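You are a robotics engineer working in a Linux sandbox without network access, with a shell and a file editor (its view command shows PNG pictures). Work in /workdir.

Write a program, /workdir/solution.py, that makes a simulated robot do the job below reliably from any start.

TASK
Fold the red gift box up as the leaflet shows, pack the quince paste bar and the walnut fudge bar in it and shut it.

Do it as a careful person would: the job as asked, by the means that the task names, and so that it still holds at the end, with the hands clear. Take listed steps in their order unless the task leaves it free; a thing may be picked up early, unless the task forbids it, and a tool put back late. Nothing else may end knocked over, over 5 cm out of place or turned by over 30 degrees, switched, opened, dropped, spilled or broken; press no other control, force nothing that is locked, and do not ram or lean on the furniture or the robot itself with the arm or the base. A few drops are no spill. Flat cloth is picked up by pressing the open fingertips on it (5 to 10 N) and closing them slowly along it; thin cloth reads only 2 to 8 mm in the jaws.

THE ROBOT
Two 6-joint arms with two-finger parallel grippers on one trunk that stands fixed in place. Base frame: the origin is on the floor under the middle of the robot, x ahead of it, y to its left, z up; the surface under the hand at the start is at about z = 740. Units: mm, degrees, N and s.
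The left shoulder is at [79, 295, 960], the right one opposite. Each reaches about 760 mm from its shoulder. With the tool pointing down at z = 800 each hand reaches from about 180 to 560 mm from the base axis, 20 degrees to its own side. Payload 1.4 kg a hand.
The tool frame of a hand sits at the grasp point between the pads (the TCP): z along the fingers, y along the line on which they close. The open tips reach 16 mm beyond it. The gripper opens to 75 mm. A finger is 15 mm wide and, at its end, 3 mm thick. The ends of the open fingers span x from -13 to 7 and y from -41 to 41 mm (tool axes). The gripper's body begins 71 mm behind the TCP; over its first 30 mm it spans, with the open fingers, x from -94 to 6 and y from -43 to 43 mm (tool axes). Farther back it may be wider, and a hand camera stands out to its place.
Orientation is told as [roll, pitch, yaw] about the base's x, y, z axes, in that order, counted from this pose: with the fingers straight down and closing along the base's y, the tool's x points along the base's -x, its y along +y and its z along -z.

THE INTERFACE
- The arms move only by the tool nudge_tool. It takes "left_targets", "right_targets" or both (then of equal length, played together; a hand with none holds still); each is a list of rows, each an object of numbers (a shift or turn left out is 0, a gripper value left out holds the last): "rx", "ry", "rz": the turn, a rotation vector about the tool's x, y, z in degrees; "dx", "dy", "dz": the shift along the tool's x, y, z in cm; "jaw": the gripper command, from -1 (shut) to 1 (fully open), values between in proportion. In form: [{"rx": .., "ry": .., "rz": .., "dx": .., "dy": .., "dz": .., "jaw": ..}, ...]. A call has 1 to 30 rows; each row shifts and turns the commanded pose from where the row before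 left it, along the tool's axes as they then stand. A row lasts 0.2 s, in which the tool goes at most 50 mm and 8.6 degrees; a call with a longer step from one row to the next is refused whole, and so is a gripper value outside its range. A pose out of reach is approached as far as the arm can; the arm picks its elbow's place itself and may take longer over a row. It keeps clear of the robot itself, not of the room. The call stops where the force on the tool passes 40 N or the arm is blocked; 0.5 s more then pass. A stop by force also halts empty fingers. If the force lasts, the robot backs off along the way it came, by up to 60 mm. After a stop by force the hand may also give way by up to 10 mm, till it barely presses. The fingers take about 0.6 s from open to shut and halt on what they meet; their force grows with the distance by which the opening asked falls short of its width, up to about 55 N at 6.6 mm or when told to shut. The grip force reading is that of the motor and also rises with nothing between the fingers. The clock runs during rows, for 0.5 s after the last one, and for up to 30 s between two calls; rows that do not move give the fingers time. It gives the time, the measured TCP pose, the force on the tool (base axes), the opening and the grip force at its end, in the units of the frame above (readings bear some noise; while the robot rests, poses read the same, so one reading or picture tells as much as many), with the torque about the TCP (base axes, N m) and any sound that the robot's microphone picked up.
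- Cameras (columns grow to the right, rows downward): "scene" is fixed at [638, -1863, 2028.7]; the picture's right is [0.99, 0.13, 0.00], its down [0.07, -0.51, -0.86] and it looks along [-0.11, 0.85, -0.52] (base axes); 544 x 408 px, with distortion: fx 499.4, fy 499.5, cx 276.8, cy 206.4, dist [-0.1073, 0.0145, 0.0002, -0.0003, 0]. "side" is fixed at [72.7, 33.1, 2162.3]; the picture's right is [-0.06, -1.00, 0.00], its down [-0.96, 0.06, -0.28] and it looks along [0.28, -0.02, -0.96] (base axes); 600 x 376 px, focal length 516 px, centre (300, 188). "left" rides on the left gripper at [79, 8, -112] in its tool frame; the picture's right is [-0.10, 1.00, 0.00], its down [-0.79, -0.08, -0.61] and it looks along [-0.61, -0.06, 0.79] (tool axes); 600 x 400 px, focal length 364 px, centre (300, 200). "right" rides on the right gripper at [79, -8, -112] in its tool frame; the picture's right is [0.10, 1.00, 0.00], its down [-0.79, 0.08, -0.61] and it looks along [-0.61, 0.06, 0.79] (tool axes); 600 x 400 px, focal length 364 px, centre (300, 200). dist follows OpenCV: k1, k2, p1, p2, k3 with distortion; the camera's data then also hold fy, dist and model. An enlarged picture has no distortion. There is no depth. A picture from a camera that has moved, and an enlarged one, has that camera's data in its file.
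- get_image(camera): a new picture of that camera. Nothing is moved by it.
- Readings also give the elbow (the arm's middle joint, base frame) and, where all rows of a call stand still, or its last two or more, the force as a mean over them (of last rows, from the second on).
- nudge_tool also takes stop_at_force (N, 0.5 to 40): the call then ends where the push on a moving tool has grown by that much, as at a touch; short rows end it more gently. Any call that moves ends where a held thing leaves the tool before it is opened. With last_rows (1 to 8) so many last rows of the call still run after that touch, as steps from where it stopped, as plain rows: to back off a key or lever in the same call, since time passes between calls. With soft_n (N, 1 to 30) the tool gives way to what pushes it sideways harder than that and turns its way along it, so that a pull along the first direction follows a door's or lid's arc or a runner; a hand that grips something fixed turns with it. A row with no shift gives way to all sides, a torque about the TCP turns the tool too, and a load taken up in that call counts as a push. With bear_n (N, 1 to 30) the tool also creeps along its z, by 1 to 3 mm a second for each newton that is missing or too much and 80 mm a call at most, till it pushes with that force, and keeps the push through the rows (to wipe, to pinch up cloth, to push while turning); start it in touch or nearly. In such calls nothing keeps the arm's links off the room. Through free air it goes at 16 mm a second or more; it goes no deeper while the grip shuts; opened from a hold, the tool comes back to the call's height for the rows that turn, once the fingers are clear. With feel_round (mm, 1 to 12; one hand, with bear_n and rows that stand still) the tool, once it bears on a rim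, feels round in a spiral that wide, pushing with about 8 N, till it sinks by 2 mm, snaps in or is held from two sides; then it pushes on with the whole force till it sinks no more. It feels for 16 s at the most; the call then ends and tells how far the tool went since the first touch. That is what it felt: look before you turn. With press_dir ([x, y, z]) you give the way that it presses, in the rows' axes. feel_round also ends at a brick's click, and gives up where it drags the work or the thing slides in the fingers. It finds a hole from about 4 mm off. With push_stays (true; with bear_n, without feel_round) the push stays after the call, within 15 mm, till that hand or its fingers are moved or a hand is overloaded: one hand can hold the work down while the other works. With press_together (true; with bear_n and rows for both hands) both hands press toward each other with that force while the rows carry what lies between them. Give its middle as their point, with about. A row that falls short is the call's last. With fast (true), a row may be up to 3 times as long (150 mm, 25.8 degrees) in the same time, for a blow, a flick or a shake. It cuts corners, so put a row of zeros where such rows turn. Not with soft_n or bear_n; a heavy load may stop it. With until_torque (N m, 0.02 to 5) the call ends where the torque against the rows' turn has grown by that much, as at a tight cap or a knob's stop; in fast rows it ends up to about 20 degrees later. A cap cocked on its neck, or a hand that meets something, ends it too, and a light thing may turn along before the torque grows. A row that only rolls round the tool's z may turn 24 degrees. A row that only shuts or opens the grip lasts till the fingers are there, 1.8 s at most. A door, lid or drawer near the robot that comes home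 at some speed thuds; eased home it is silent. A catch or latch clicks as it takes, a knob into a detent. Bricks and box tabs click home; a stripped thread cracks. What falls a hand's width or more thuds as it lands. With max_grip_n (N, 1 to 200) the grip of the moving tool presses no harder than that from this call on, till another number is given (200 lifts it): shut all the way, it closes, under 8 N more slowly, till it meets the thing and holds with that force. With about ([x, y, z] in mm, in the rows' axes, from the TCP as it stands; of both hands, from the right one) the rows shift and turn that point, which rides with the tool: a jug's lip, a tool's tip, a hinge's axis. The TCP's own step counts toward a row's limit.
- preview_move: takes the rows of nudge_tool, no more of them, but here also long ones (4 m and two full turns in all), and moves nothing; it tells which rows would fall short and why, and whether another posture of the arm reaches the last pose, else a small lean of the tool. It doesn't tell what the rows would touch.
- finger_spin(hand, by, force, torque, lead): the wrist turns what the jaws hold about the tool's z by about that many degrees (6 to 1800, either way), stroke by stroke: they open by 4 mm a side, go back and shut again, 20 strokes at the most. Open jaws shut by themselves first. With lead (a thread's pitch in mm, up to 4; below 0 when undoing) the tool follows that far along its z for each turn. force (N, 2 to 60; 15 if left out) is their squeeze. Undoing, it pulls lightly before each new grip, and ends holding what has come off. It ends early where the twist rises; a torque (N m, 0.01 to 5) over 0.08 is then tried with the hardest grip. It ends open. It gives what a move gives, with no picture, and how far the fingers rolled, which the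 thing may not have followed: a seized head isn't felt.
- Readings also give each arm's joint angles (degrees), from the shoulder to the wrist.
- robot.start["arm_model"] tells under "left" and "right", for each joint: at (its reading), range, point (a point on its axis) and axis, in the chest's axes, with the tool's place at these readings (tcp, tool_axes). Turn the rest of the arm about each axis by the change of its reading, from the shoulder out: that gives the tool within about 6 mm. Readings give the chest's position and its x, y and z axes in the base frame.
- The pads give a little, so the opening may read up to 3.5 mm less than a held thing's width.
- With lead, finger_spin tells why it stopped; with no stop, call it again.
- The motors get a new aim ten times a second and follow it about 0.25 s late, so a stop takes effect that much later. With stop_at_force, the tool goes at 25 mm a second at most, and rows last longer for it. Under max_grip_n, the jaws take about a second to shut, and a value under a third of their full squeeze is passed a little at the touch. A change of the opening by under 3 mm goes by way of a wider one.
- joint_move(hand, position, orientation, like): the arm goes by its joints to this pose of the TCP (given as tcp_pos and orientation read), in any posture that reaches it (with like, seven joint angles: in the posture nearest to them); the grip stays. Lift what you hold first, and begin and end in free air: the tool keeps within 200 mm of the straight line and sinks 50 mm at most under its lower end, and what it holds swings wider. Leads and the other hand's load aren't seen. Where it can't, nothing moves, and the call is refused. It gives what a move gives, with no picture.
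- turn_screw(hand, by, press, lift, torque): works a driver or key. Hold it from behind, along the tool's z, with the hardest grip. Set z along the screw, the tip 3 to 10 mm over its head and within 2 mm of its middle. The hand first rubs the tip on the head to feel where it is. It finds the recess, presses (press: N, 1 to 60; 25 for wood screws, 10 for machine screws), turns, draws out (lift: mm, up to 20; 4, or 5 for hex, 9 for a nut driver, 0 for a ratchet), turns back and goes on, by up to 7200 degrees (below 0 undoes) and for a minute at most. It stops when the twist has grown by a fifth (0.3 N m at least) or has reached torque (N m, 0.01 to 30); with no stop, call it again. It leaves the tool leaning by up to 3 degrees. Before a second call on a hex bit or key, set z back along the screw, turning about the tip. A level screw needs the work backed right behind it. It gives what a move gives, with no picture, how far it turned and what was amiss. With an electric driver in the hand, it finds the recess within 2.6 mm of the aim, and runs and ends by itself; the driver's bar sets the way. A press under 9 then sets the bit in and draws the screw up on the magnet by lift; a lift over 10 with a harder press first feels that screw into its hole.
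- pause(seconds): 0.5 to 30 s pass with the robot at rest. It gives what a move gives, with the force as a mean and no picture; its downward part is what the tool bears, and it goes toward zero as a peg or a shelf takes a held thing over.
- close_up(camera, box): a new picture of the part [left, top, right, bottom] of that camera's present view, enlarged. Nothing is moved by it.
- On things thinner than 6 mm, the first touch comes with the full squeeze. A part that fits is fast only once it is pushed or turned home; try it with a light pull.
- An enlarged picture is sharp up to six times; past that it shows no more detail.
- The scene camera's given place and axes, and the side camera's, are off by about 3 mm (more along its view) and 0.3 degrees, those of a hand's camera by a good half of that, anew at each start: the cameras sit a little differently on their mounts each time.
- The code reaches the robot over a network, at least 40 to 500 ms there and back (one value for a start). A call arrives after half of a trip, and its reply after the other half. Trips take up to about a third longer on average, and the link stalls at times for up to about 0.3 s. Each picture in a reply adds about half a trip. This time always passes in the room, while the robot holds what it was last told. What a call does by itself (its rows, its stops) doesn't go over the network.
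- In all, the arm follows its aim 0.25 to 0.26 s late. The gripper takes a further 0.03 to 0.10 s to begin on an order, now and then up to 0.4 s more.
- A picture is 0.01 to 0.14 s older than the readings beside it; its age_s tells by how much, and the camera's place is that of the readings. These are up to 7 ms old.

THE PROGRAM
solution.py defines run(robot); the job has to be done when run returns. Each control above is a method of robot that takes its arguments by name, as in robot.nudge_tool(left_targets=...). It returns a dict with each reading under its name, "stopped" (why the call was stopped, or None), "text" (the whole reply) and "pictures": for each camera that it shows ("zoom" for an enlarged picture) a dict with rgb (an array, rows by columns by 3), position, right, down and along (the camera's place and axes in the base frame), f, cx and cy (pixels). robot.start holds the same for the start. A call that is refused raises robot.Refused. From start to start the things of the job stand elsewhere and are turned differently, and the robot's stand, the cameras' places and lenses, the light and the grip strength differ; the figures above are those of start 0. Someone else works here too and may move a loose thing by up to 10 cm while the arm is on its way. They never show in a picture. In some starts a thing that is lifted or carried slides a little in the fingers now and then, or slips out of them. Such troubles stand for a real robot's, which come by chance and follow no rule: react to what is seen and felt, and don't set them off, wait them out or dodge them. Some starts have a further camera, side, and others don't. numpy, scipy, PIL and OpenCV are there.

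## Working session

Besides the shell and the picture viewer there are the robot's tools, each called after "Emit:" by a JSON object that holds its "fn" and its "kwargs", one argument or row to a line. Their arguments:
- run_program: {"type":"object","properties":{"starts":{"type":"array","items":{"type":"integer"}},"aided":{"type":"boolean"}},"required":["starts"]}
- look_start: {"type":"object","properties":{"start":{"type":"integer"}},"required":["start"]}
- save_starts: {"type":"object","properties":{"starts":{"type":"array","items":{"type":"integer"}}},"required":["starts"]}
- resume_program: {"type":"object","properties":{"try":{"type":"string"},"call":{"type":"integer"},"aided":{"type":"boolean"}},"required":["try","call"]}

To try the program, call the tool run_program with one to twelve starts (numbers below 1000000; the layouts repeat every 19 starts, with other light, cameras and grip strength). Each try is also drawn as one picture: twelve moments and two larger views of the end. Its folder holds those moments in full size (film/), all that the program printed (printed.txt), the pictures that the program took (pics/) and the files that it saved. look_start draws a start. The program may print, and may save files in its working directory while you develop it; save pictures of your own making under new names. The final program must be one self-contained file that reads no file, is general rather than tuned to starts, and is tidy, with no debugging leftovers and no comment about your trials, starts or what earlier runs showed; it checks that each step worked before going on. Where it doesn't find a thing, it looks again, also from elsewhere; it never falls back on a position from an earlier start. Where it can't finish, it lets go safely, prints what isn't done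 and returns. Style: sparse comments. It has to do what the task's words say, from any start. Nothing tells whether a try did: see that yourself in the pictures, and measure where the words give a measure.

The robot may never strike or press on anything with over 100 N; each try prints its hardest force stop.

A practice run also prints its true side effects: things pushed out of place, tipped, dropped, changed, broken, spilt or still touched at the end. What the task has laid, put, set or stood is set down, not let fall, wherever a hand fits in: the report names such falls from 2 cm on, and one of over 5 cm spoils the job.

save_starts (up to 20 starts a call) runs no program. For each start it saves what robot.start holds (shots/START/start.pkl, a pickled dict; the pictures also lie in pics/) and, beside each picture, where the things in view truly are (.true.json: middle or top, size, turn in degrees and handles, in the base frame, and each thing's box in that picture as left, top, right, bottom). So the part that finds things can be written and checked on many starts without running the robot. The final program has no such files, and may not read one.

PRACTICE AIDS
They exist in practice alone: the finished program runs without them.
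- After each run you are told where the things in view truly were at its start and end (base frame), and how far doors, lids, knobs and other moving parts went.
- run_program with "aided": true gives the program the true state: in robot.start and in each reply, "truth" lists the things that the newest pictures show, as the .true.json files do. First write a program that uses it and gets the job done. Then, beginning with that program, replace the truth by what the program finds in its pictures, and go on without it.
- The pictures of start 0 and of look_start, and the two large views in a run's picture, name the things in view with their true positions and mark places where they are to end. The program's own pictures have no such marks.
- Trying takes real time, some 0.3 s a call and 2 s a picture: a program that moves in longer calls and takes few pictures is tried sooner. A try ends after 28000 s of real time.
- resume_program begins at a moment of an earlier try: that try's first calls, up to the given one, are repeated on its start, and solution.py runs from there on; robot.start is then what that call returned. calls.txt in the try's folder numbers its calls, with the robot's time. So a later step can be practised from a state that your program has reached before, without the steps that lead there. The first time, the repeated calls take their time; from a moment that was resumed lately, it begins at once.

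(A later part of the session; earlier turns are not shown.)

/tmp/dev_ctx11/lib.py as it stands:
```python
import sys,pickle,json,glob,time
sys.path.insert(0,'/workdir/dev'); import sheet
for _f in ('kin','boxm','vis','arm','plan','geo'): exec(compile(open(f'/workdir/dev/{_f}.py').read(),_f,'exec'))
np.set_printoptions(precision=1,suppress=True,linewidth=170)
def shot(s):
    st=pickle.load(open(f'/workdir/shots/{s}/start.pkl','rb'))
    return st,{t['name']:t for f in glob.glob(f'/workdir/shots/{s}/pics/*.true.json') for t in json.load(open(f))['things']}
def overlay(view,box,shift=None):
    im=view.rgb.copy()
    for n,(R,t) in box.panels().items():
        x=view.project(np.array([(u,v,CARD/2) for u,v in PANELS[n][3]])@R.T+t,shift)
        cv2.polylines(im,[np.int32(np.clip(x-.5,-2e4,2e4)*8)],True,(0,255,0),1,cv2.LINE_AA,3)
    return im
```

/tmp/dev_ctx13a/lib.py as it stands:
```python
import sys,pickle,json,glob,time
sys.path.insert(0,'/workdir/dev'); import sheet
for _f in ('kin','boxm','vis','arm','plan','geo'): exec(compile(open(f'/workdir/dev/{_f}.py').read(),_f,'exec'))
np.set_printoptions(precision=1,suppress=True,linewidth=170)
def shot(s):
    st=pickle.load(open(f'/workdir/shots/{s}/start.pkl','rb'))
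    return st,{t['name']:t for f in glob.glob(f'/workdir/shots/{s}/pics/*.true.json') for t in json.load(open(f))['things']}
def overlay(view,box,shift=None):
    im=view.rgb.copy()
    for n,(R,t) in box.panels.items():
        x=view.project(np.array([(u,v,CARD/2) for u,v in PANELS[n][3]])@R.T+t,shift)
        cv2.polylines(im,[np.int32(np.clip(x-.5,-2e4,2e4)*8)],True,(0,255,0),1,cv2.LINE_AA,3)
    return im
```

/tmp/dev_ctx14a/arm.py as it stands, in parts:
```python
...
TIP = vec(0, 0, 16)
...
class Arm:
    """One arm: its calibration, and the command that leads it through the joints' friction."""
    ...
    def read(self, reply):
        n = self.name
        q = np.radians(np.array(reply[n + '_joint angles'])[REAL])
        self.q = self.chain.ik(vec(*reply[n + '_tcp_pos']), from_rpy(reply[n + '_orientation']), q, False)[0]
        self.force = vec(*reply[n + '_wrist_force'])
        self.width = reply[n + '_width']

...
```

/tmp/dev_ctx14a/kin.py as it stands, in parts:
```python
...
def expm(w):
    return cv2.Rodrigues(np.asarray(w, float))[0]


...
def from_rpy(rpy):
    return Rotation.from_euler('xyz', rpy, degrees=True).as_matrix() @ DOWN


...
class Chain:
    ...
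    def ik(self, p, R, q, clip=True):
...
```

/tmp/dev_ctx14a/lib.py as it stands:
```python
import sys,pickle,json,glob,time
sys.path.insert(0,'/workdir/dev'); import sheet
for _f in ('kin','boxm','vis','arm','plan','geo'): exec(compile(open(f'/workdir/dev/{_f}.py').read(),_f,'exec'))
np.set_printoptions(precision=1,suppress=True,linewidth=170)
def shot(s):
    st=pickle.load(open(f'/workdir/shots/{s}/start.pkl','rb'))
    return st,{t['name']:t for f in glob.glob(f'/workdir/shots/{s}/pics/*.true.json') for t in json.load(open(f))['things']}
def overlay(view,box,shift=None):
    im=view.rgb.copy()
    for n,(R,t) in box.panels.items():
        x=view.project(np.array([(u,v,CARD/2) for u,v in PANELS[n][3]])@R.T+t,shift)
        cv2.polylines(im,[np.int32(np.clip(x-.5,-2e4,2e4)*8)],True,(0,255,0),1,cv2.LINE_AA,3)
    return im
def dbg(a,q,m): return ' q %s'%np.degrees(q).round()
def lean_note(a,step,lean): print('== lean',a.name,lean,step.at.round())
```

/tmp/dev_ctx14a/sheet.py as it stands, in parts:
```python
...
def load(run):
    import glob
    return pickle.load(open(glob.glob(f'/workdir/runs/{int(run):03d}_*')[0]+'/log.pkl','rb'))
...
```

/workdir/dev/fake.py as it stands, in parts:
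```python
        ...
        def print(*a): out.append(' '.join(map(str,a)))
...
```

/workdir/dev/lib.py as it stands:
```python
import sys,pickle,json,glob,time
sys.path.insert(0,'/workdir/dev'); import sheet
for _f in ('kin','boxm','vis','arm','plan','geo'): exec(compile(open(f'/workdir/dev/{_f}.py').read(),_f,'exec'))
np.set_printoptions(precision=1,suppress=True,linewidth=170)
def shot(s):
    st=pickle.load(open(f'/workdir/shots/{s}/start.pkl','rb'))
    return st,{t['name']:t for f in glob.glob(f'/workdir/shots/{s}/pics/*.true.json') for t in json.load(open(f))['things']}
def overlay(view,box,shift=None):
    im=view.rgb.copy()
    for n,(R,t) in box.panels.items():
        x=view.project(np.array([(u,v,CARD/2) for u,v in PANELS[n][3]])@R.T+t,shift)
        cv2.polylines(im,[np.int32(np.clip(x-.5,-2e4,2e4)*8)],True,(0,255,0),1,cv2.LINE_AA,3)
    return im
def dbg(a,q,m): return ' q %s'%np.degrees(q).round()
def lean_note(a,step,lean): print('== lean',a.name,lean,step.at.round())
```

```bash
cd /workdir; cat > dev/t60.py <<'P'
import sys; sys.path.insert(0,'/workdir/dev')
import pickle,numpy as np
exec(open('dev/lib.py').read())
np.set_printoptions(precision=1,suppress=True,linewidth=170)
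run,n=sys.argv[1],int(sys.argv[2]); h=sys.argv[3]
L=pickle.load(open(f'runs/{run}/log.pkl','rb')); st=L[0][2]; a=Arm(h,st)
prev=L[n-1][2]; a.read(prev); print('start q',np.degrees(a.q))
# commanded pose: integrate all rows from the last joint_move
p=R=None
for k,(name,args,r) in enumerate(L[:n+1]):
    if name=='joint_move' and args['hand']==h: p,R=np.array(args['position']),from_rpy(args['orientation']); q=a.chain.q0
    if name=='nudge_tool':
        for row in args.get(h+'_targets',[]):
            p=p+R@np.array([row[x] for x in('dx','dy','dz')])*10; R=R@expm(np.radians([row[x] for x in('rx','ry','rz')])); q=a.chain.ik(p,R,q)[0]
            if k==n: print(np.degrees(q),(p+R@TIP).round())
a.read(L[n][2]); print('end q',np.degrees(a.q))
P
python3 dev/t60.py 085_start22 143 right; python3 dev/t60.py 085_start24 138 right
```

```text
start q [  2.8   7.7 121.   26.9  58.9  24.5]
[ -0.   19.2 110.8  34.1  50.6  16.9] [ 409. -174.  887.]
[-2.  32.4 97.2 43.6 45.9 10.9] [ 434. -180.  870.]
[-3.3 45.  81.9 55.  42.7  5.7] [ 456. -185.  855.]
[-4.2 59.6 61.  70.8 40.   0.1] [ 477. -190.  842.]
[-5.  79.7 27.8 87.4 37.1 -6.3] [ 512. -196.  821.]
[-2.1 81.4 26.9 82.1 41.5  3.5] [ 519. -178.  798.]
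[-0.4 77.7 34.8 70.1 40.9  5.8] [ 536. -163.  790.]
[ 1.2 77.8 37.6 65.8 40.9  8.3] [ 534. -148.  777.]
[ 2.8 80.7 39.4 61.8 41.2 10.8] [ 525. -134.  745.]
[ 2.7 73.1 50.1 56.5 41.1  9.1] [ 521. -136.  764.]
[ 2.7 69.5 57.6 53.4 41.   9. ] [ 507. -137.  764.]
[ 2.7 66.5 64.1 50.6 40.8  8.8] [ 493. -137.  764.]
[ 2.7 58.9 79.4 30.7 41.5 16.9] [ 500. -134.  763.]
[ 3.1 53.4 91.2 18.9 42.  21.7] [ 487. -130.  764.]
[  4.1  49.  101.1   6.8  43.1  27.3] [ 478. -122.  766.]
[  5.2  45.5 109.9  -4.6  44.7  32.3] [ 468. -116.  767.]
[  6.6  43.  116.9 -15.5  47.9  37.5] [ 464. -110.  768.]
[  8.3  41.3 123.2 -26.   51.6  41.9] [ 461. -104.  768.]
[ 10.3  40.7 127.7 -35.1  56.5  46. ] [462. -98. 767.]
[ 12.6  40.6 131.5 -43.8  61.9  49.5] [463. -91. 768.]
[ 14.6  43.5 133.1 -48.3  66.5  51.6] [457. -88. 748.]
[ 16.8  44.4 134.4 -53.6  71.8  53.7] [462. -84. 747.]
[ 17.9  45.3 127.9 -44.   73.2  53.6] [475. -75. 738.]
[ 17.7  45.2 128.3 -45.4  72.4  53. ] [476. -74. 742.]
end q [ 17.5  44.2 128.6 -46.   71.8  52.4]
start q [  6.1   3.1 125.6  19.6  59.3  23.4]
[  3.1  15.5 115.4  25.9  50.5  15.2] [ 410. -156.  892.]
[  0.9  28.4 102.7  34.5  45.8   9.3] [ 435. -162.  872.]
[-0.5 40.7 88.4 45.1 42.4  4. ] [ 457. -167.  854.]
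[-1.5 54.5 69.5 59.5 39.6 -1.7] [ 479. -172.  838.]
[-2.3 73.7 38.6 82.9 37.5 -7.8] [ 496. -176.  825.]
[ 0.2 70.9 46.6 63.2 38.6  0.7] [ 528. -156.  799.]
[ 2.2 71.9 49.9 56.3 38.9  4.2] [ 527. -138.  776.]
[ 3.9 72.6 51.5 52.2 39.2  6.7] [ 525. -123.  763.]
[ 5.6 73.7 52.6 48.5 39.7  9.2] [ 524. -109.  750.]
[ 5.5 67.4 60.5 45.  39.5  7.7] [ 517. -111.  769.]
[ 5.5 64.5 66.7 42.3 39.3  7.8] [ 504. -112.  769.]
[ 5.6 61.9 72.3 39.7 39.1  7.8] [ 490. -112.  769.]
[ 5.8 55.  86.2 20.6 41.2 15.5] [ 497. -110.  769.]
[ 6.1 49.9 97.2  9.  41.8 20.3] [ 484. -108.  772.]
[  7.1  45.8 106.6  -2.8  43.1  25.8] [ 473. -101.  775.]
[  8.2  42.5 115.  -14.   44.9  30.8] [463. -95. 779.]
[  9.8  40.2 121.7 -24.8  48.3  35.8] [458. -89. 781.]
[ 11.6  38.7 127.7 -35.1  52.4  40.2] [454. -83. 784.]
[ 13.7  38.3 132.  -44.   57.5  44.1] [454. -77. 786.]
[ 16.1  39.  135.7 -52.5  63.1  47.5] [453. -71. 784.]
[ 18.2  41.5 137.1 -56.9  67.8  49.5] [448. -67. 769.]
[ 20.4  42.5 138.3 -62.1  73.3  51.5] [453. -62. 770.]
[ 21.5  43.4 131.8 -52.2  74.6  51.3] [466. -52. 759.]
[ 21.3  43.3 132.1 -53.7  73.7  50.8] [467. -51. 763.]
end q [ 21.   42.4 133.4 -54.3  72.5  50.5]
```

```bash
cd /workdir; ls; wc -l dev/{log,kin,boxm,vis,arm,plan,job,job2,job3,exp}.py; cat mk.sh; cat dev/job2.py
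```

```text
dev
dryall.sh
look_truth.py
mk.sh
pics
pr.sh
runs
shots
solution.py
start0
   13 dev/log.py
   83 dev/kin.py
   83 dev/boxm.py
  302 dev/vis.py
  394 dev/arm.py
   45 dev/plan.py
  455 dev/job.py
  169 dev/job2.py
  249 dev/job3.py
  121 dev/exp.py
 1914 total
# mk.sh eN START [RUN MARK]
python3 - "$@" <<'P'
import sys,glob,base64,zlib,pickle
a=sys.argv[1:]; st=''
if len(a)>2:
    f=glob.glob(f'runs/{int(a[2]):03d}_start{a[1]}/mark_{a[3]}.pkl')[0]; b=open(f,'rb').read(); st=base64.b64encode(zlib.compress(b)).decode(); print('resume',f.split('/')[1],'call',pickle.loads(b)['n'])
open('solution.py','w').write(f'STATE={st!r}\n'+''.join(open(f'dev/{n}.py').read() for n in ('log','kin','boxm','vis','arm','plan','job','job2','job3','exp',a[0])))
P
python3 dev/dry.py $2 2>&1 | uniq | tail -${TAIL:-30}

    # The ears and the side walls

    def side_frame(self, side):
        """The frame on a side wall's crease, its second axis inward; the arm on that side and the other one."""
        return Frame(self.box, (0, 1), (-side, 0), (side * 88.3, 0)), *self.arms[::-side]

    def pin(self, side):
        """Holds the base down with the other arm, for the work on this side."""
        if self.pinned == side:
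            return
        if self.pinned:
            self.unpin()
            self.see(['front', 'back'])
        self.bring_back()
        W, arm, other = self.side_frame(side)
        press = W((-13, 123, CARD), hand(180, 27, 12), jaw=-1, tip=END)
        self.rig.swing({arm: W((-30, -70, 170), hand(180, 25, -35), jaw=-1), other: press.but(-170 * press.R[:, 2] + 20 * UP)})
        self.rig.move({other: [press.but(-60 * press.R[:, 2])]}, 200)
        self.hold(other, press, 16)
        self.note('pin', other)
        self.pinned = side

    def unpin(self):
        if self.pinned:
            self.unhold(self.side_frame(self.pinned)[2], 170)
        self.pinned = 0

    def open_ears(self, side):
        return [(name, s) for name, s in (('bear' + letter(side), 1), ('fear' + letter(side), -1)) if self.box[name] < 76]

    def fold_ears(self, side):
        self.pin(side)
        W, arm, _ = self.side_frame(side)
        for name, s in self.open_ears(side):
            def on(angle, force=0.0, speed=None):
                pitch = np.clip(angle * 0.35, 0, 42) if s > 0 else np.clip(14 + angle / 3, 0, 14)
                E, t = self.box.but(**{name: angle}).panels[name]
                p = E @ vec(side * 123, s * 72, -5) + t
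                p[2] = TABLE + 18 + max(angle, 0) / 25
                return Step(p, W((0, 0, 0), hand(180, pitch, -48)).R, force * E[:, 2], -1, speed=speed)

            def back(step, by):
                return step.but(W.R @ vec(0, -0.75, 0.65) * by)
            first = on(min(self.box[name], 0)).but(W.R @ vec(s * (25 if s > 0 else 38), 0, 0))
            self.rig.move({arm: [back(first, 80).but(speed=200), first, on(0, 1.5, 60), on(25, 2.5), on(50, 3.5), on(75, 3.5), on(100, 3.5),
                                 on(125, 3.5), on(146 + 6 * s, 3.2 + 0.5 * s)]}, 100)
            self.rig.pause(5)
            self.note(name, arm)
            self.rig.move({arm: [on(115, 1.5), on(88, 0, 30), on(68, 0, 40), back(on(60), 90)]}, 120)
            self.expect(**{name: 90})
            self.note(name + ' off', arm)

    def square_up(self, side):
        """Pushes the back and the front wall upright, till the ears stand on the base."""
        W, arm, _ = self.side_frame(side)

        def behind(v, out=0, force=0, speed=None):
            return W((v, 14 - out, 31 + 0.4 * out), hand(180, 25, -68), (-force, 0, 0), jaw=-1, tip=END, speed=speed)

        def before(v, up=0, speed=None):
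            return W((v, 25 - up * 0.6, 55 + up), hand(180, 10, -30), jaw=-1, tip=(-14, 0, 8), speed=speed)
        if self.box['back'] < 82:
            self.rig.swing({arm: behind(70, 160)})
            self.rig.move({arm: [behind(98, 60), behind(98), behind(75, 0, 1, 60), behind(61, 0, 2.5, 60)]}, 150, rest=5)
            self.note('back held', arm)
            self.rig.move({arm: [behind(72, speed=25), behind(85), behind(85, 60), behind(40, 120), before(-30, 130)]}, 150)
            self.expect(back=85)
            self.note('back up', arm)
        if self.box['front'] < 82:
            self.rig.move({arm: [before(-60, 130), before(-95, 40), before(-95), before(-50, speed=60), before(-75, speed=20),
                                 before(-80, 60), before(-60, 130)]}, 150)
            self.expect(front=85)
            self.note('front up', arm)

    def raise_side(self, side):
        self.pin(side)
        if not self.clicks[-side]:
            self.square_up(side)
        W, arm, _ = self.side_frame(side)

        def curl(radius, angle, roll, inward=0, normal=0, jaw=1):
            return W.under(-5, radius, angle, hand(180, 25, -roll), inward, normal, jaw=jaw, tip=(7, -18.75 * (jaw + 1), 16.5))
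        self.rig.swing({arm: W((-5, -146, 70), hand(180, 25, -8), jaw=1, tip=PAD)})
        self.catch_edge(arm, W, -5, 135.4, 25)
        self.rig.move({arm: [curl(113, 30, 55, 0, 2), curl(113, 45, 52, 0, 2.5),
                             curl(114, 65, 48, 0, 2.5, 0.2), curl(114, 90, 40, 0, 2.5, -0.2)]}, 90, rest=15)
        self.note('side 90', arm)
        self.rig.move({arm: [curl(114, 65, 48, 0, 0, -0.2), curl(114, 45, 52, 0, 0, -0.2), curl(165, 35, 52, 0, 0, -0.2),
                             curl(200, 50, 40, 0, 0, -0.2)]}, 120)
        self.expect(**{'outer' + letter(side): 44, 'top' + letter(side): 8})
        self.note('side off', arm)

    def lock_side(self, side):
        """Each of the two tabs clicks as it goes home; a wall that isn't locked springs back."""
        self.pin(side)
        n, self.rig.heard = letter(side), ''
        curled = self.box['top' + n] + self.box['inner' + n] > 65
        if curled and self.box['outer' + n] >= 75:
            self.seat_side(side)
            self.clicks[side] += 1 + self.rig.heard.count('click')
        elif curled or self.box['outer' + n] >= 25:
            if not self.clicks[-side] and min(self.box['front'], self.box['back']) < 79:
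                self.square_up(side)
            self.roll_side(side, curled)
            self.clicks[side] = self.rig.heard.count('click')
        else:
            self.raise_side(side)

    def roll_side(self, side, curled):
        """Rolls the inner wall over the ears and presses its tabs into the base."""
        W, arm, other = self.side_frame(side)
        n, held = letter(side), other.step()

        def curl(radius, angle, roll, normal=0, width=0):
            return W.under(-5, radius, angle, hand(180, 25, -roll), 0, normal, jaw=opening(width), tip=(7, -width / 2, 16.5))

        def over(angle, roll, width, force):
            c, s = cos_sin(angle)
            at = vec(-5, 3.3, 67) + 46 * vec(0, s, c) + (1.3 + angle / 55) * vec(0, -c, s)
            return W(at, hand(180, 30, -roll), force * vec(0, c, -s), opening(width), (7, width / 2 + (3 if angle < 90 else 0), 16.5))

        def pinch(width, height=26, down=0, v=-5):
            return W((v, 3.3, height), hand(180, 30, 0), (0, 0, -down), opening(width), END)
        if curled:
            start = max(self.box['outer' + n] - 20, 5)
            self.rig.swing({arm: curl(150, start + 15, 55, 0, 70)})
            self.rig.move({arm: [curl(100, start, 55, 0, 70), curl(48, start, 55, 0, 70), curl(48, 60, 55, 2, 66), curl(48, 88, 48, 3.5, 60)]}, 60)
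            self.note('upright', arm)
            self.rig.move({arm: [curl(48, 88, 20, 3, 54), over(120, 0, 50, 3)]}, 60)
        else:
            self.rig.swing({arm: curl(200, 45, 48)})
            self.rig.move({arm: [curl(160, 28, 55), curl(112, 30, 55), curl(112, 60, 50, 1), curl(112, 88, 40, 2.5)]}, 120)
            self.note('roll 0', arm)
            self.rig.move({arm: [over(0, 36, 75, 2.5), over(20, 32, 75, 4.5), over(45, 24, 75, 5), over(70, 15, 75, 5), over(95, 5, 75, 5),
                                 over(115, 0, 75, 4.5)]}, 45)
            self.rig.move({arm: [over(125, 0, 64, 4.5)]}, 25)
        self.note('roll 125', arm)
        self.rig.move({arm: [over(140, 0, 50, 4.5), over(160, 0, 28, 4)], other: [held, held.but(push=-6 * UP)]}, 25)
        self.note('roll 160', arm)
        self.rig.move({arm: [pinch(28), pinch(0)]}, 40, rest=4)
        self.note('home', arm)
        # If the tabs stub on the base, closing on the way up lifts them over it.
        for _ in range(3):
            if arm.width > 12:
                self.rig.move({arm: [pinch(28), pinch(28, 20), pinch(0, 34)]}, 40, rest=4)
                self.note('home again', arm)
        # In a light pinch the outer finger slips and the inner one drags the tabs down.
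        for force in (17, 21, 24):
            if self.rig.heard.count('click') < 2:
                self.rig.move({arm: [pinch(14), pinch(14, 30)]}, 40)
                self.rig.move({arm: [pinch(0, 30)]}, rest=5, max_grip_n=5)
                self.note('light', arm)
                self.rig.move({arm: [pinch(0, 28, 8), pinch(0, 26, force)]}, 10, rest=2)
                self.note('down', arm)
                self.rig.move({arm: [pinch(0)]})
        self.rig.move({arm: [pinch(40), pinch(40, 110, v=-30)], other: [held, held]}, max_grip_n=200)
        folds = (90, 79, 100) if 'click' in self.rig.heard else (51, 54, 59)
        self.expect(**dict(zip(('outer' + n, 'top' + n, 'inner' + n), folds)))
        self.note('rolled', arm)

    def seat_side(self, side):
        """Presses on the wall's top with the side of a finger till the tabs click."""
        W, arm, _ = self.side_frame(side)
        top = W((-22, 5, 68), hand(180, 30, -62), jaw=-1, tip=(5, -7, 4))
        self.rig.move({arm: [top.but(35 * UP, speed=200), top.but(8 * UP), top.but(-2 * UP, speed=35), top.but(-4 * UP, push=-17 * UP)]}, rest=3)
        self.note('seat', arm)
        self.rig.move({arm: [top.but(5 * UP), top.but(W.R @ vec(0, -30, 50))]})
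        self.note('seated', arm)
```

```bash
cd /workdir; cat dev/job.py
```

```text
PAD = vec(7, -37.5, 16.5)
TOE = vec(7, 3, 16.5)
END = vec(7, 0, 16.5)
GRIP_HEIGHT = 7
BARS = 'quince paste bar', 'walnut fudge bar'
LID = ['back', 'lid', 'tuck']


def opening(width):
    return width / 37.5 - 1


def cos_sin(angle):
    return np.cos(np.radians(angle)), np.sin(np.radians(angle))


def pitch_of(step):
    return np.degrees(np.arcsin(-step.R[2, 0]))


def backed(grip):
    return grip.but(grip.R @ vec(10, 0, -80))


def letter(side):
    return 'R' if side > 0 else 'L'


class Job:
    def __init__(self, robot):
        self.rig = Rig(robot)
        self.arms = self.rig.arms
        self.box, self.bars, self.views, self.pinned = None, {}, [], 0
        self.overbend, self.clicks = dict(back=149, front=144), {1: 0, -1: 0}

    def stages(self):
        """What has to be done, how to tell that it is, the action, and the creases that this may change."""
        def folded(name, angle):
            return lambda: self.box[name] > angle

        def sides(stage, order):
            return [stage(side, 'right' if side > 0 else 'left', letter(side)) for side in order]

        def ears(side, word, n):
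            return ('fold the %s ears in' % word, lambda: not self.open_ears(side), partial(self.fold_ears, side),
                    ['front', 'back', 'fear' + n, 'bear' + n])

        def outer(side, word, n):
            return 'raise the %s outer wall' % word, folded('outer' + n, 25), partial(self.raise_side, side), ['front', 'back', 'outer' + n]

        def inner(side, word, n):
            return ('lock the %s inner wall' % word, lambda: self.box['outer' + n] > 80 and self.clicks[side] >= 2,
                    partial(self.lock_side, side), ['front', 'back', 'outer' + n, 'inner' + n])

        def wing(side, word, n):
            return 'bend the %s wing' % word, folded('wing' + n, 84), partial(self.fold_wing, side), LID + ['wing' + n]
        return [
            *(('clear the %s away' % name, partial(self.is_clear, name), partial(self.clear_away, name), []) for name in BARS),
            ('lay the blank ready', lambda: remaining(self.box, self.first_place) < 45 and self.box['x'] > 388, self.place_blank, []),
            ('raise the back wall', folded('back', 81), self.raise_back, ['back', 'front', 'lid', 'bearL', 'bearR']),
            ('raise the front wall', folded('front', 81), self.raise_front, ['back', 'front', 'lid', 'fearL', 'fearR']),
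            ('turn the box', lambda: remaining(self.box, self.second_place) < 35, self.turn_box, ['back', 'front', 'lid']),
            *sides(ears, (1, -1)), *sides(outer, [-1]), *sides(inner, [-1]), *sides(outer, [1]), *sides(inner, [1]),
            ('let go of the base', lambda: not self.pinned, self.unpin, LID),
            *(('pack the ' + name, partial(self.is_packed, level), partial(self.pack, name, level), LID) for level, name in enumerate(BARS)),
            *sides(wing, (-1, 1)),
            ('bend the tuck', folded('tuck', 45), self.bend_tuck, LID),
            ('shut the lid', lambda: self.slope() > 82, self.shut, LID)]

    def work(self):
        stages = self.stages()
        try:
            self.prepare()
            while stages:
                self.achieve(*stages[0])
                del stages[0]
            print('The box is folded, packed and shut.')
        except Failed as why:
            self.retreat()
            print('Stopped: %s. Not done: %s.' % (why, '; '.join(stage[0] for stage in stages)))

    def achieve(self, task, done, act, creases):
        """Repeats an action and looks at its result until that result is right."""
        for _ in range(10):
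            if done():
                return
            try:
                act()
            except Failed as why:
                print('Starting over:', why)
                self.retreat()
            self.see(creases)
        if not done():
            raise Failed('could not ' + task)

    def retreat(self):
        """Lets go and draws both hands back and up."""
        self.pinned = 0
        for arm in self.arms:
            here = arm.step().but(push=(0, 0, 0), jaw=min(1, opening(arm.width + 16)) if arm.width > 1.5 else -1)
            out = here.but(-70 * here.R[:, 2] * (here.at[2] < TABLE + 240))
            for step in here, out, out.but(max(0, TABLE + 240 - out.at[2]) * UP):
                with suppress(Failed):
                    self.rig.move({arm: [step]}, 100, max_grip_n=200)

    # Looking

    def prepare(self):
        for arm in self.arms:
            self.rig.jump(arm, vec(330, 300 * arm.sign, 930), DOWN)
        self.find_blank([View(picture) for picture in self.rig.robot.start['pictures'].values()])
        self.survey()
        self.find_bars()
        self.set_places()

    def sweep(self):
        """Yields the hands' pictures from one place after another along the table."""
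        for y, x in product((330, 170), (410, 330, 480, 295, 370)):
            with suppress(Failed):
                self.rig.swing({arm: Step(vec(x, y * arm.sign, 1005), hand(180, (x - 330) / 9), jaw=1) for arm in self.arms}, rest=2)
                yield [self.rig.look(arm) for arm in self.arms]

    def find_blank(self, views):
        for views in chain([views], (views + [self.rig.overview()] for views in self.sweep())):
            self.box, score = search_blank(views)
            if score > 0.38:
                return
        raise Failed('the blank is not to be seen')

    def survey(self):
        """Calibrates both arms on pictures of the flat blank, which also gives its place."""
        for _ in range(3):
            sights = []
            for arm in self.arms:
                for *wrist, distance in SURVEY:
                    with suppress(Failed):
                        self.rig.swing({arm: survey_step(arm, self.box.at(0, 20), wrist, distance)}, rest=3)
                        view = self.rig.look(arm)
                        if pose := sight(view, self.box):
                            sights.append((view, pose))
                self.rig.swing({arm: arm.parked()})
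            if all(sum(view.arm is arm for view, _ in sights) >= 4 for arm in self.arms):
                self.box, misses = calibrate(sights, self.box)
                if misses.max() < 5:
                    return
            self.find_blank(next(self.sweep(), []) + [self.rig.overview()])
        raise Failed('the blank cannot be measured')

    def find_bars(self):
        found = []
        for views in self.sweep():
            for bar in (bar for view in views for bar in search_bars(view, view.p, 400)):
                if all(np.linalg.norm(bar.t - other.t) > 110 for other in found):
                    found.append(bar)
            if len(found) >= 2:
                self.bars = dict(zip(BARS, sorted(found[:2], key=lambda bar: -bar['shade'])))
                return
        raise Failed('the bars are not to be seen')

    def see_bar(self, arm, name):
        """Looks for a bar where it was; if it is gone, searches the table. Returns how far it has moved."""
        before, others = self.bars[name], [bar for other, bar in self.bars.items() if other != name]
        for views, span in chain([([self.rig.look(arm)], 110)], ((views, 600) for views in self.search_views(arm, before))):
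            for bar in (bar for view in views for bar in search_bars(view, before.t, span)):
                boxed = self.box['front'] > 60 and (np.abs(self.box.local(bar.t)[:2]) < (100, 65)).all()
                if not boxed and all(np.linalg.norm(bar.t - other.t) > 45 for other in others):
                    self.bars[name] = bar.but(yaw=before['yaw'] + wrapped(2 * (bar['yaw'] - before['yaw'])) / 2)
                    return remaining(self.bars[name], before) + 100 * (span > 110)
        raise Failed('the %s is not to be seen' % name)

    def search_views(self, arm, bar):
        with suppress(Failed):
            self.rig.move({arm: [arm.step().but(60 * UP)]})
            self.rig.swing({arm: arm.eye_on(bar.t, 360)}, rest=2)
            yield [self.rig.look(arm)]
        yield from self.sweep()

    def eyes(self, azimuth):
        """Takes the free hands to where they see the box, and takes their pictures."""
        if self.pinned:
            arm = self.side_frame(self.pinned)[1]
            goals = {arm: arm.peer(self.box.at(self.pinned * 50, 0, 45), 350, 112 * arm.sign, 15)}
        else:
            at = self.box.at(0, 20, 70) if self.box['back'] > 60 else self.box.at(0, 50)
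            goals = {arm: arm.peer(np.clip(at, (400, -90, 0), (500, 90, 900)), 450, azimuth * arm.sign, 20) for arm in self.arms}
        self.rig.swing(goals, rest=2)
        return [self.rig.look(arm) for arm in goals]

    def see(self, creases):
        """Finds the box's place and folds anew; the named creases may have any angle."""
        for azimuth in 120, 120, 132, 110, 120:
            try:
                self.views = self.eyes(azimuth)
            except Failed:
                self.retreat()
                continue
            fit = follow_box(self.views, self.box, creases)
            if fit.share < 0.55 and not self.pinned:
                fit = follow_box(self.views, hunt_box(self.views, self.box), list(dict.fromkeys(creases + ['front'] + LID)))
            self.seen(fit, creases)
            if fit.share >= 0.55 and remaining(fit.box, self.box) < (14 if self.pinned else 60):
                # One picture alone gives the place less well than it was known.
                self.box = slid(fit.box, self.box, 0.5 if self.pinned else 0)
                return
            if fit.share > 0.4 and not self.pinned:
                self.box = fit.box
            self.unpin()
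        raise Failed('the box cannot be made out')

    def glance(self, *arms):
        """Makes sure, just before a touch, that the box still lies where it was seen."""
        fit = Fit([self.rig.look(arm) for arm in arms], self.box)
        box, score = climb(lambda box: fit.score(box, False), self.box, 24, 2, 0.5)
        self.glanced(fit, box, score)
        if remaining(box, self.box) > 22 and score - fit.score(self.box, False) > 8000:
            raise Failed('the box has moved')

    def expect(self, **folds):
        self.box = self.box.but(**folds)

    # Holding the card down

    def hold(self, arm, step, force, glance=True):
        """Presses the closed fingers on the card."""
        self.rig.move({arm: [step.but(12 * UP, jaw=-1)]}, 100)
        if glance:
            self.glance(arm)
        self.rig.move({arm: [step.but(speed=35), step.but(-3 * UP, push=-force * UP)]}, 100)

    def unhold(self, arm, height):
        step = arm.step().but(push=(0, 0, 0))
        self.rig.move({arm: [step.but(4 * UP), step.but(-step.R[:, 2] * height, speed=160)]})

    # Making room

    def set_places(self):
        """The table is known only where the blank lay; the two working places keep within that."""
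        reach = OUTLINE @ self.box.R[0] + self.box['x']
        self.near, self.far = reach.min() + 35, max(reach.max() + 15, 642)
        self.side = 1 if self.box.R[1, 1] > 0 else -1
        self.first_place = Box(np.clip(425, self.near + 60, self.far - 235), -30 * self.side, -90 + 80 * self.side)
        self.second_place = Box(max(430, self.near + 50), 0, -90)
        self.swept = self.sweep_area()

    def sweep_area(self):
        """Points of the table that the blank and the fingers will pass over."""
        places = [self.box]
        while len(places) < 4 and remaining(places[-1], self.first_place) > 45:
            places.append(plan_slide(self.arms, places[-1], self.first_place, self.near, self.far)[1] or self.first_place)
        places.append(self.first_place)
        rim = [OUTLINE @ b.R.T + b.t for a, z in zip(places, places[1:]) for s in np.linspace(0, 1, 9) for b in [slid(a, z, s)]]
        turning = [b.at(u, v) for s in np.linspace(0, 1, 9) for b in [slid(self.first_place, self.second_place, s)]
                   for u in range(-225, 226, 25) for v in (-55, 55)]
        hands = [self.first_place.at(u, v) for u in (-40, 0, 40) for v in range(-240, 341, 20)]
        hands += [self.second_place.at(u, v) for u in range(-320, 321, 20) for v in (-30, 0, 30)]
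        return np.vstack(rim + [turning, hands])[:, :2]

    def room(self, bar):
        local = (self.swept - bar.t[:2]) @ bar.R[:2, :2]
        return np.linalg.norm(np.maximum(np.abs(local) - (45, 26), 0), axis=1).min()

    def is_clear(self, name):
        return self.room(self.bars[name]) > 22

    def clear_away(self, name):
        """Sets a bar down farther out on its own side."""
        arm, grip = self.pick(name)
        spots = [Box(x, arm.sign * y, arm.sign * np.degrees(np.arctan2(y - 300, x - 60)))
                 for x in range(int(max(self.near + 50, 330)), 520, 30) for y in range(380, 481, 20)]
        spots = [spot for spot in spots if all(np.linalg.norm(spot.t - self.bars[n].t) > 130 for n in BARS if n != name)]
        spots.sort(key=lambda spot: 0.05 * np.linalg.norm(spot.t - self.bars[name].t) - min(self.room(spot), 50))
        with self.carrying(arm, name, grip):
            for spot in spots:
                put = grip.but(at=spot.at(0, 0, GRIP_HEIGHT), R=hand(spot['yaw'] + 180, pitch_of(grip)))
                if arm.comfort([put, put.but(60 * UP)]) > 4:
                    break
            self.carry(arm, name, [grip.but(32 * UP, speed=80)])
            self.carry(arm, name, arm.level_way(put.but(32 * UP)))
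            self.set_down(arm, put)
        self.bars[name] = spot
        self.see_bar(arm, name)
        self.rig.swing({arm: arm.parked()})

    def place_blank(self):
        pair, end = plan_slide(self.arms, self.box, self.first_place, self.near, self.far)
        if pair is None:
            raise Failed('the blank cannot be reached')
        box, paths, down = self.box, {}, -3 * UP
        for arm, nook, other in zip(self.arms, pair, pair[::-1]):
            inward = unit(vec(*other, 0) - vec(*nook, 0))

            def peg(box, gap, w, push=(0, 0, 0), squeeze=0.0, **more):
                p = box.at(*(vec(*nook, w) - inward * gap))
                return Step(p, arm.easy(p), push + squeeze * box.R @ inward, jaw=-1, **more)
            way = [slid(box, end, s) for s in np.linspace(0, 1, 2 + int(remaining(box, end) / 40))]
            moves = [b.at(*nook) - a.at(*nook) for a, b in zip(way, way[1:])]
            drag = [4.5 * move / (np.linalg.norm(move) + 3) for move in moves]
            paths[arm] = ([peg(box, 3, 70), peg(box, 3, 16)],
                          [peg(box, 3, -2, down, speed=30), peg(box, -5, -2, down, 4.5, speed=20)],
                          [peg(b, -5, -2, push + down, 2.5) for b, push in zip(way, drag[:1] + drag)] + [peg(end, -5, -2, down, 2.5)],
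                          [peg(end, 0, 0, speed=20), peg(end, 3, 10, speed=30), peg(end, 10, 80)])
        self.rig.swing({arm: paths[arm][0][0] for arm in self.arms})
        for stage, speed in enumerate((120, 120, 60, 150)):
            if stage == 1:
                self.glance(*self.arms)
            self.rig.move({arm: paths[arm][stage] for arm in self.arms}, speed)
            self.note('slide', *self.arms)
        self.box = end

    # The front and the back wall

    def wall_frames(self):
        return (Frame(self.box, (self.side, 0), (0, s), (0, v)) for s, v in ((1, 0), (1, -54.1), (-1, 54.1)))

    def covered(self, arm):
        """Whether card lies over the tip of the finger that works."""
        view, (p, R) = self.rig.look(arm), arm.pose()
        spots = [arm.tip + (-x, 2 * np.sign(arm.tip[1]), -z) for x in (0, 3) for z in (5, 7, 9)]
        self.keep('covered', [view], spots)
        return np.median(view.sample(view.red, view.project(p + spots @ R.T))) > 0.4 or DRY

    def catch_edge(self, arm, F, x, radius, pitch):
        """Gets a finger under the far edge of a row of flat panels.

        The first stroke drags the edge up by friction, which leaves a gap that the second one finds."""
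        def at(inward, height, roll, push=(0, 0, 0), speed=None):
            return F((x, inward - radius, height), hand(180, pitch, -roll), push, 1, PAD, speed)

        def engage(roll):
            self.rig.move({arm: [at(-10, 14, roll), at(-10, -2, roll, (0, 0, -2), 25), at(2, -3, roll, (0, 5, -2), 20), at(3, -3, roll, (0, 7.5, -2))]},
                          80, rest=2)
            self.rig.move({arm: [at(3, -2, roll + 2, (0, 7.5, -0.5))]}, rest=0)
            self.note('engaged', arm)
        for _ in range(4):
            engage(10)
            self.rig.move({arm: [at(3, 9, 20, (0, 7.5, 0.5), 20), at(6, 28, 20, (0, 7.5, 0)), at(14, 48, 20, (0, 7, 0))]}, 50)
            self.note('scoop up', arm)
            self.rig.move({arm: [at(4, 28, 14, (0, 3, 0), 60), at(-10, 26, 12, speed=40)]}, 100)
            self.note('scoop', arm)
            engage(12)
            self.rig.move({arm: [at(3, 4, 26, (0, 7, 0.5)), at(3, 9, 36, (0, 7, 1.5)), at(6, 20, 46, (0, 4, 1), 50), at(26, 35, 54, speed=60)]}, 30)
            self.note('under', arm)
            if self.covered(arm):
                return
            self.rig.move({arm: [at(-12, 30, 12)]}, 100)
        raise Failed('an edge of the blank could not be lifted')

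    def push_wall(self, name, arm, holder, F, pitch, way):
        """Bends a wall far over with the closed fingers and keeps it there till the crease has set."""
        def bend(radius, angle, roll, normal=0, inward=0):
            return F.under(-20, radius, angle, hand(180, pitch, -roll), inward, normal, jaw=-1, tip=TOE)

        def reached():
            _, y, z = F.local(arm.point())
            return np.degrees(np.arctan2(z - CARD / 2, -y)) - 3
        if self.box[name] > 60:
            self.overbend[name] += max(3, 1.3 * (86 - self.box[name]))
        self.rig.move({arm: [bend(*point) for point in way] + [bend(54, 100, 45, 6), bend(55, 120, 44, 6.5), bend(55, 138, 44, 7, 1)]}, 70)
        self.note('pushed %d' % reached(), arm)
        held, force = holder.step(), 7
        target = (self.overbend[name] + np.clip(reached(), 132, 142) + 10) / 2
        while force < 24 and reached() < target - 2:
            force += 2.5
            self.rig.move({arm: [bend(55, 148, 44, force, force / 6)], holder: [held.but(push=-10 * UP)]}, 30)
            self.note('pushed %d' % reached(), arm)
        self.rig.move({arm: [arm.step().but(push=arm.push * (1 - 3 / force))]})
        self.rig.pause(5)
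        self.note('held %d' % reached(), arm)
        self.rig.move({arm: [bend(55, 138, 44, 5, 1)], holder: [held]}, 40)
        self.rig.move({arm: [bend(54, 120, 44, 3), bend(54, 100, 45, 1), bend(54, 76, 45).but(speed=20), bend(120, 45, 40)]}, 60)

    def raise_back(self):
        lid_arm, front_arm = self.arms[::self.side]
        base, _, back = self.wall_frames()
        whole = Frame(self.box, (self.side, 0), (0, -1), (0, -54.1))
        on_front, on_base = (base((-30, v, CARD), hand(180, 5, roll), jaw=-1, tip=TOE) for v, roll in ((-72, -35), (-15, -54)))
        pitch = max((5, 15, 25), key=lambda p: lid_arm.comfort(
            [back.under(-30, r, a, hand(180, p, -roll)) for r, a, roll in ((240, 0, 8), (255, 35, 48), (213, 95, 15))]) - 0.3 * p)

        def curl(radius, angle, roll, inward=0, normal=0, jaw=1, pitch=pitch, F=back):
            return F.under(-30, radius, angle, hand(180, pitch, -roll), inward, normal, jaw=jaw, tip=(7, -18.75 * (jaw + 1), 16.5))
        beside = curl(120, 13, 63, pitch=10, jaw=-1)
        if self.box['back'] > 30:
            self.rig.swing({front_arm: on_base.but(70 * UP), lid_arm: curl(270, 15, 52, jaw=-1)})
            self.hold(front_arm, on_base, 20)
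            self.rig.move({lid_arm: [beside]}, 150)
        else:
            self.rig.swing({front_arm: on_front.but(70 * UP), lid_arm: back((-30, -240, 60), hand(180, pitch, -8), jaw=1, tip=PAD)})
            self.hold(front_arm, on_front, 20)
            self.note('hold', front_arm)
            self.catch_edge(lid_arm, back, -30, 229.4, pitch)
            # With the front wall held down, lifting all the rest breaks that wall's crease in.
            self.rig.move({lid_arm: [curl(207, 15, 54, 1), curl(318, 26, 52, 0, 1, F=whole), curl(316, 48, 48, 0, 1.5, F=whole)]}, 110, rest=15)
            self.note('whole', lid_arm)
            self.rig.move({lid_arm: [curl(316, 30, 52, F=whole), curl(210, 22, 52)]}, 150)
            self.rig.move({front_arm: [on_front.but(2 * UP), on_front.but(12 * UP, speed=15), on_front.but(35 * UP), on_base.but(35 * UP)]}, 100)
            self.expect(front=14)
            self.hold(front_arm, on_base, 20, glance=False)
            self.note('hold', front_arm)
            self.rig.move({lid_arm: [curl(210, 35, 52, 0, 1), curl(212, 50, 48, 0, 1.5), curl(213, 65, 38, 0, 2), curl(213, 80, 25, 0, 2),
                                     curl(213, 100, 12, 0, 2)]}, rest=8)
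            self.note('curl top', lid_arm)
            self.rig.move({lid_arm: [curl(213, 80, 25), curl(213, 65, 37), curl(213, 50, 45), curl(218, 36, 48), curl(260, 30, 48),
                                     curl(240, 15, 52, jaw=-1), beside]}, 150)
            self.expect(back=42)
            self.note('curl off', lid_arm)
        self.push_wall('back', lid_arm, front_arm, back, 10, [(54, 28, 65), (53, 50, 62, 1), (53, 75, 52, 4)])
        self.expect(back=86, lid=-4, bearL=-10, bearR=-10)
        self.unhold(front_arm, 110)
        self.note('back off', lid_arm)
        self.rig.move({lid_arm: [back((-70, -110, 230), hand(180, 20, -25))]}, 200)

    def raise_front(self):
        lid_arm, front_arm = self.arms[::self.side]
        base, front, _ = self.wall_frames()
        press, upright = (base((-35, 25, CARD), hand(180, 28, roll), jaw=-1, tip=END) for roll in (-12, 3))
        self.rig.swing({front_arm: front.under(-20, 130, 20, hand(180, 5, -45), jaw=-1, tip=TOE),
                        lid_arm: base((-100, 10, 260), hand(180, 40, 0), jaw=-1)})
        above = press.but(base.R @ vec(-22, -18, 88))
        self.rig.move({lid_arm: [above]}, 200)
        self.hold(lid_arm, press, 18)
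        self.rig.move({lid_arm: [lid_arm.step().but(R=upright.R)]})
        self.note('hold', lid_arm)
        self.push_wall('front', front_arm, lid_arm, front, 5, [(85, 4, 52), (54, 5, 52), (52, 25, 50, 2), (52, 48, 48, 5), (53, 75, 47, 6)])
        self.expect(front=86, back=78, fearL=-10, fearR=-10)
        self.rig.move({lid_arm: [lid_arm.step().but(R=press.R)]})
        self.rig.move({lid_arm: [press.but(4 * UP), above.but(speed=160), press.but(-230 * press.R[:, 2], speed=160)]})
        self.note('front off', front_arm)

    def turn_box(self):
        """Takes the box by its front wall and sets it before the robot, the lid on the far side."""
        box, goal = self.box, self.second_place
        side = 1 if wrapped(box['yaw'] - goal['yaw']) > 0 else -1
        arm, other = self.arms[::side]

        def grip(box, height=48, **more):
            return Frame(box, (side, 0))((-45, -57, height), hand(180, 15, 0), **more)
        self.rig.swing({arm: grip(box, 200, jaw=0.5).but(box.R @ vec(-40 * side, -15, 0)), other: other.parked()})
        self.rig.move({arm: [grip(box, 110), grip(box, speed=80), grip(box, jaw=-1)]}, 200, rest=3)
        self.note('gripped', arm)
        if not 1 < arm.width < 6:
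            raise Failed('the front wall is not in the fingers')
        self.rig.move({arm: [grip(slid(box, goal, s), 50) for s in np.linspace(0, 1, 7)] + [grip(goal)]}, 100)
        self.box = slid(box, goal, 1)
        self.note('turned', arm)
        self.rig.move({arm: [grip(goal, jaw=0.3), grip(goal, 130)]}, 150)

    def bring_back(self):
        """Sets the box before the robot again if it has strayed."""
        if remaining(self.box, self.second_place) > 50:
            self.unpin()
            self.turn_box()
            self.see(['back', 'front', 'lid'])
```

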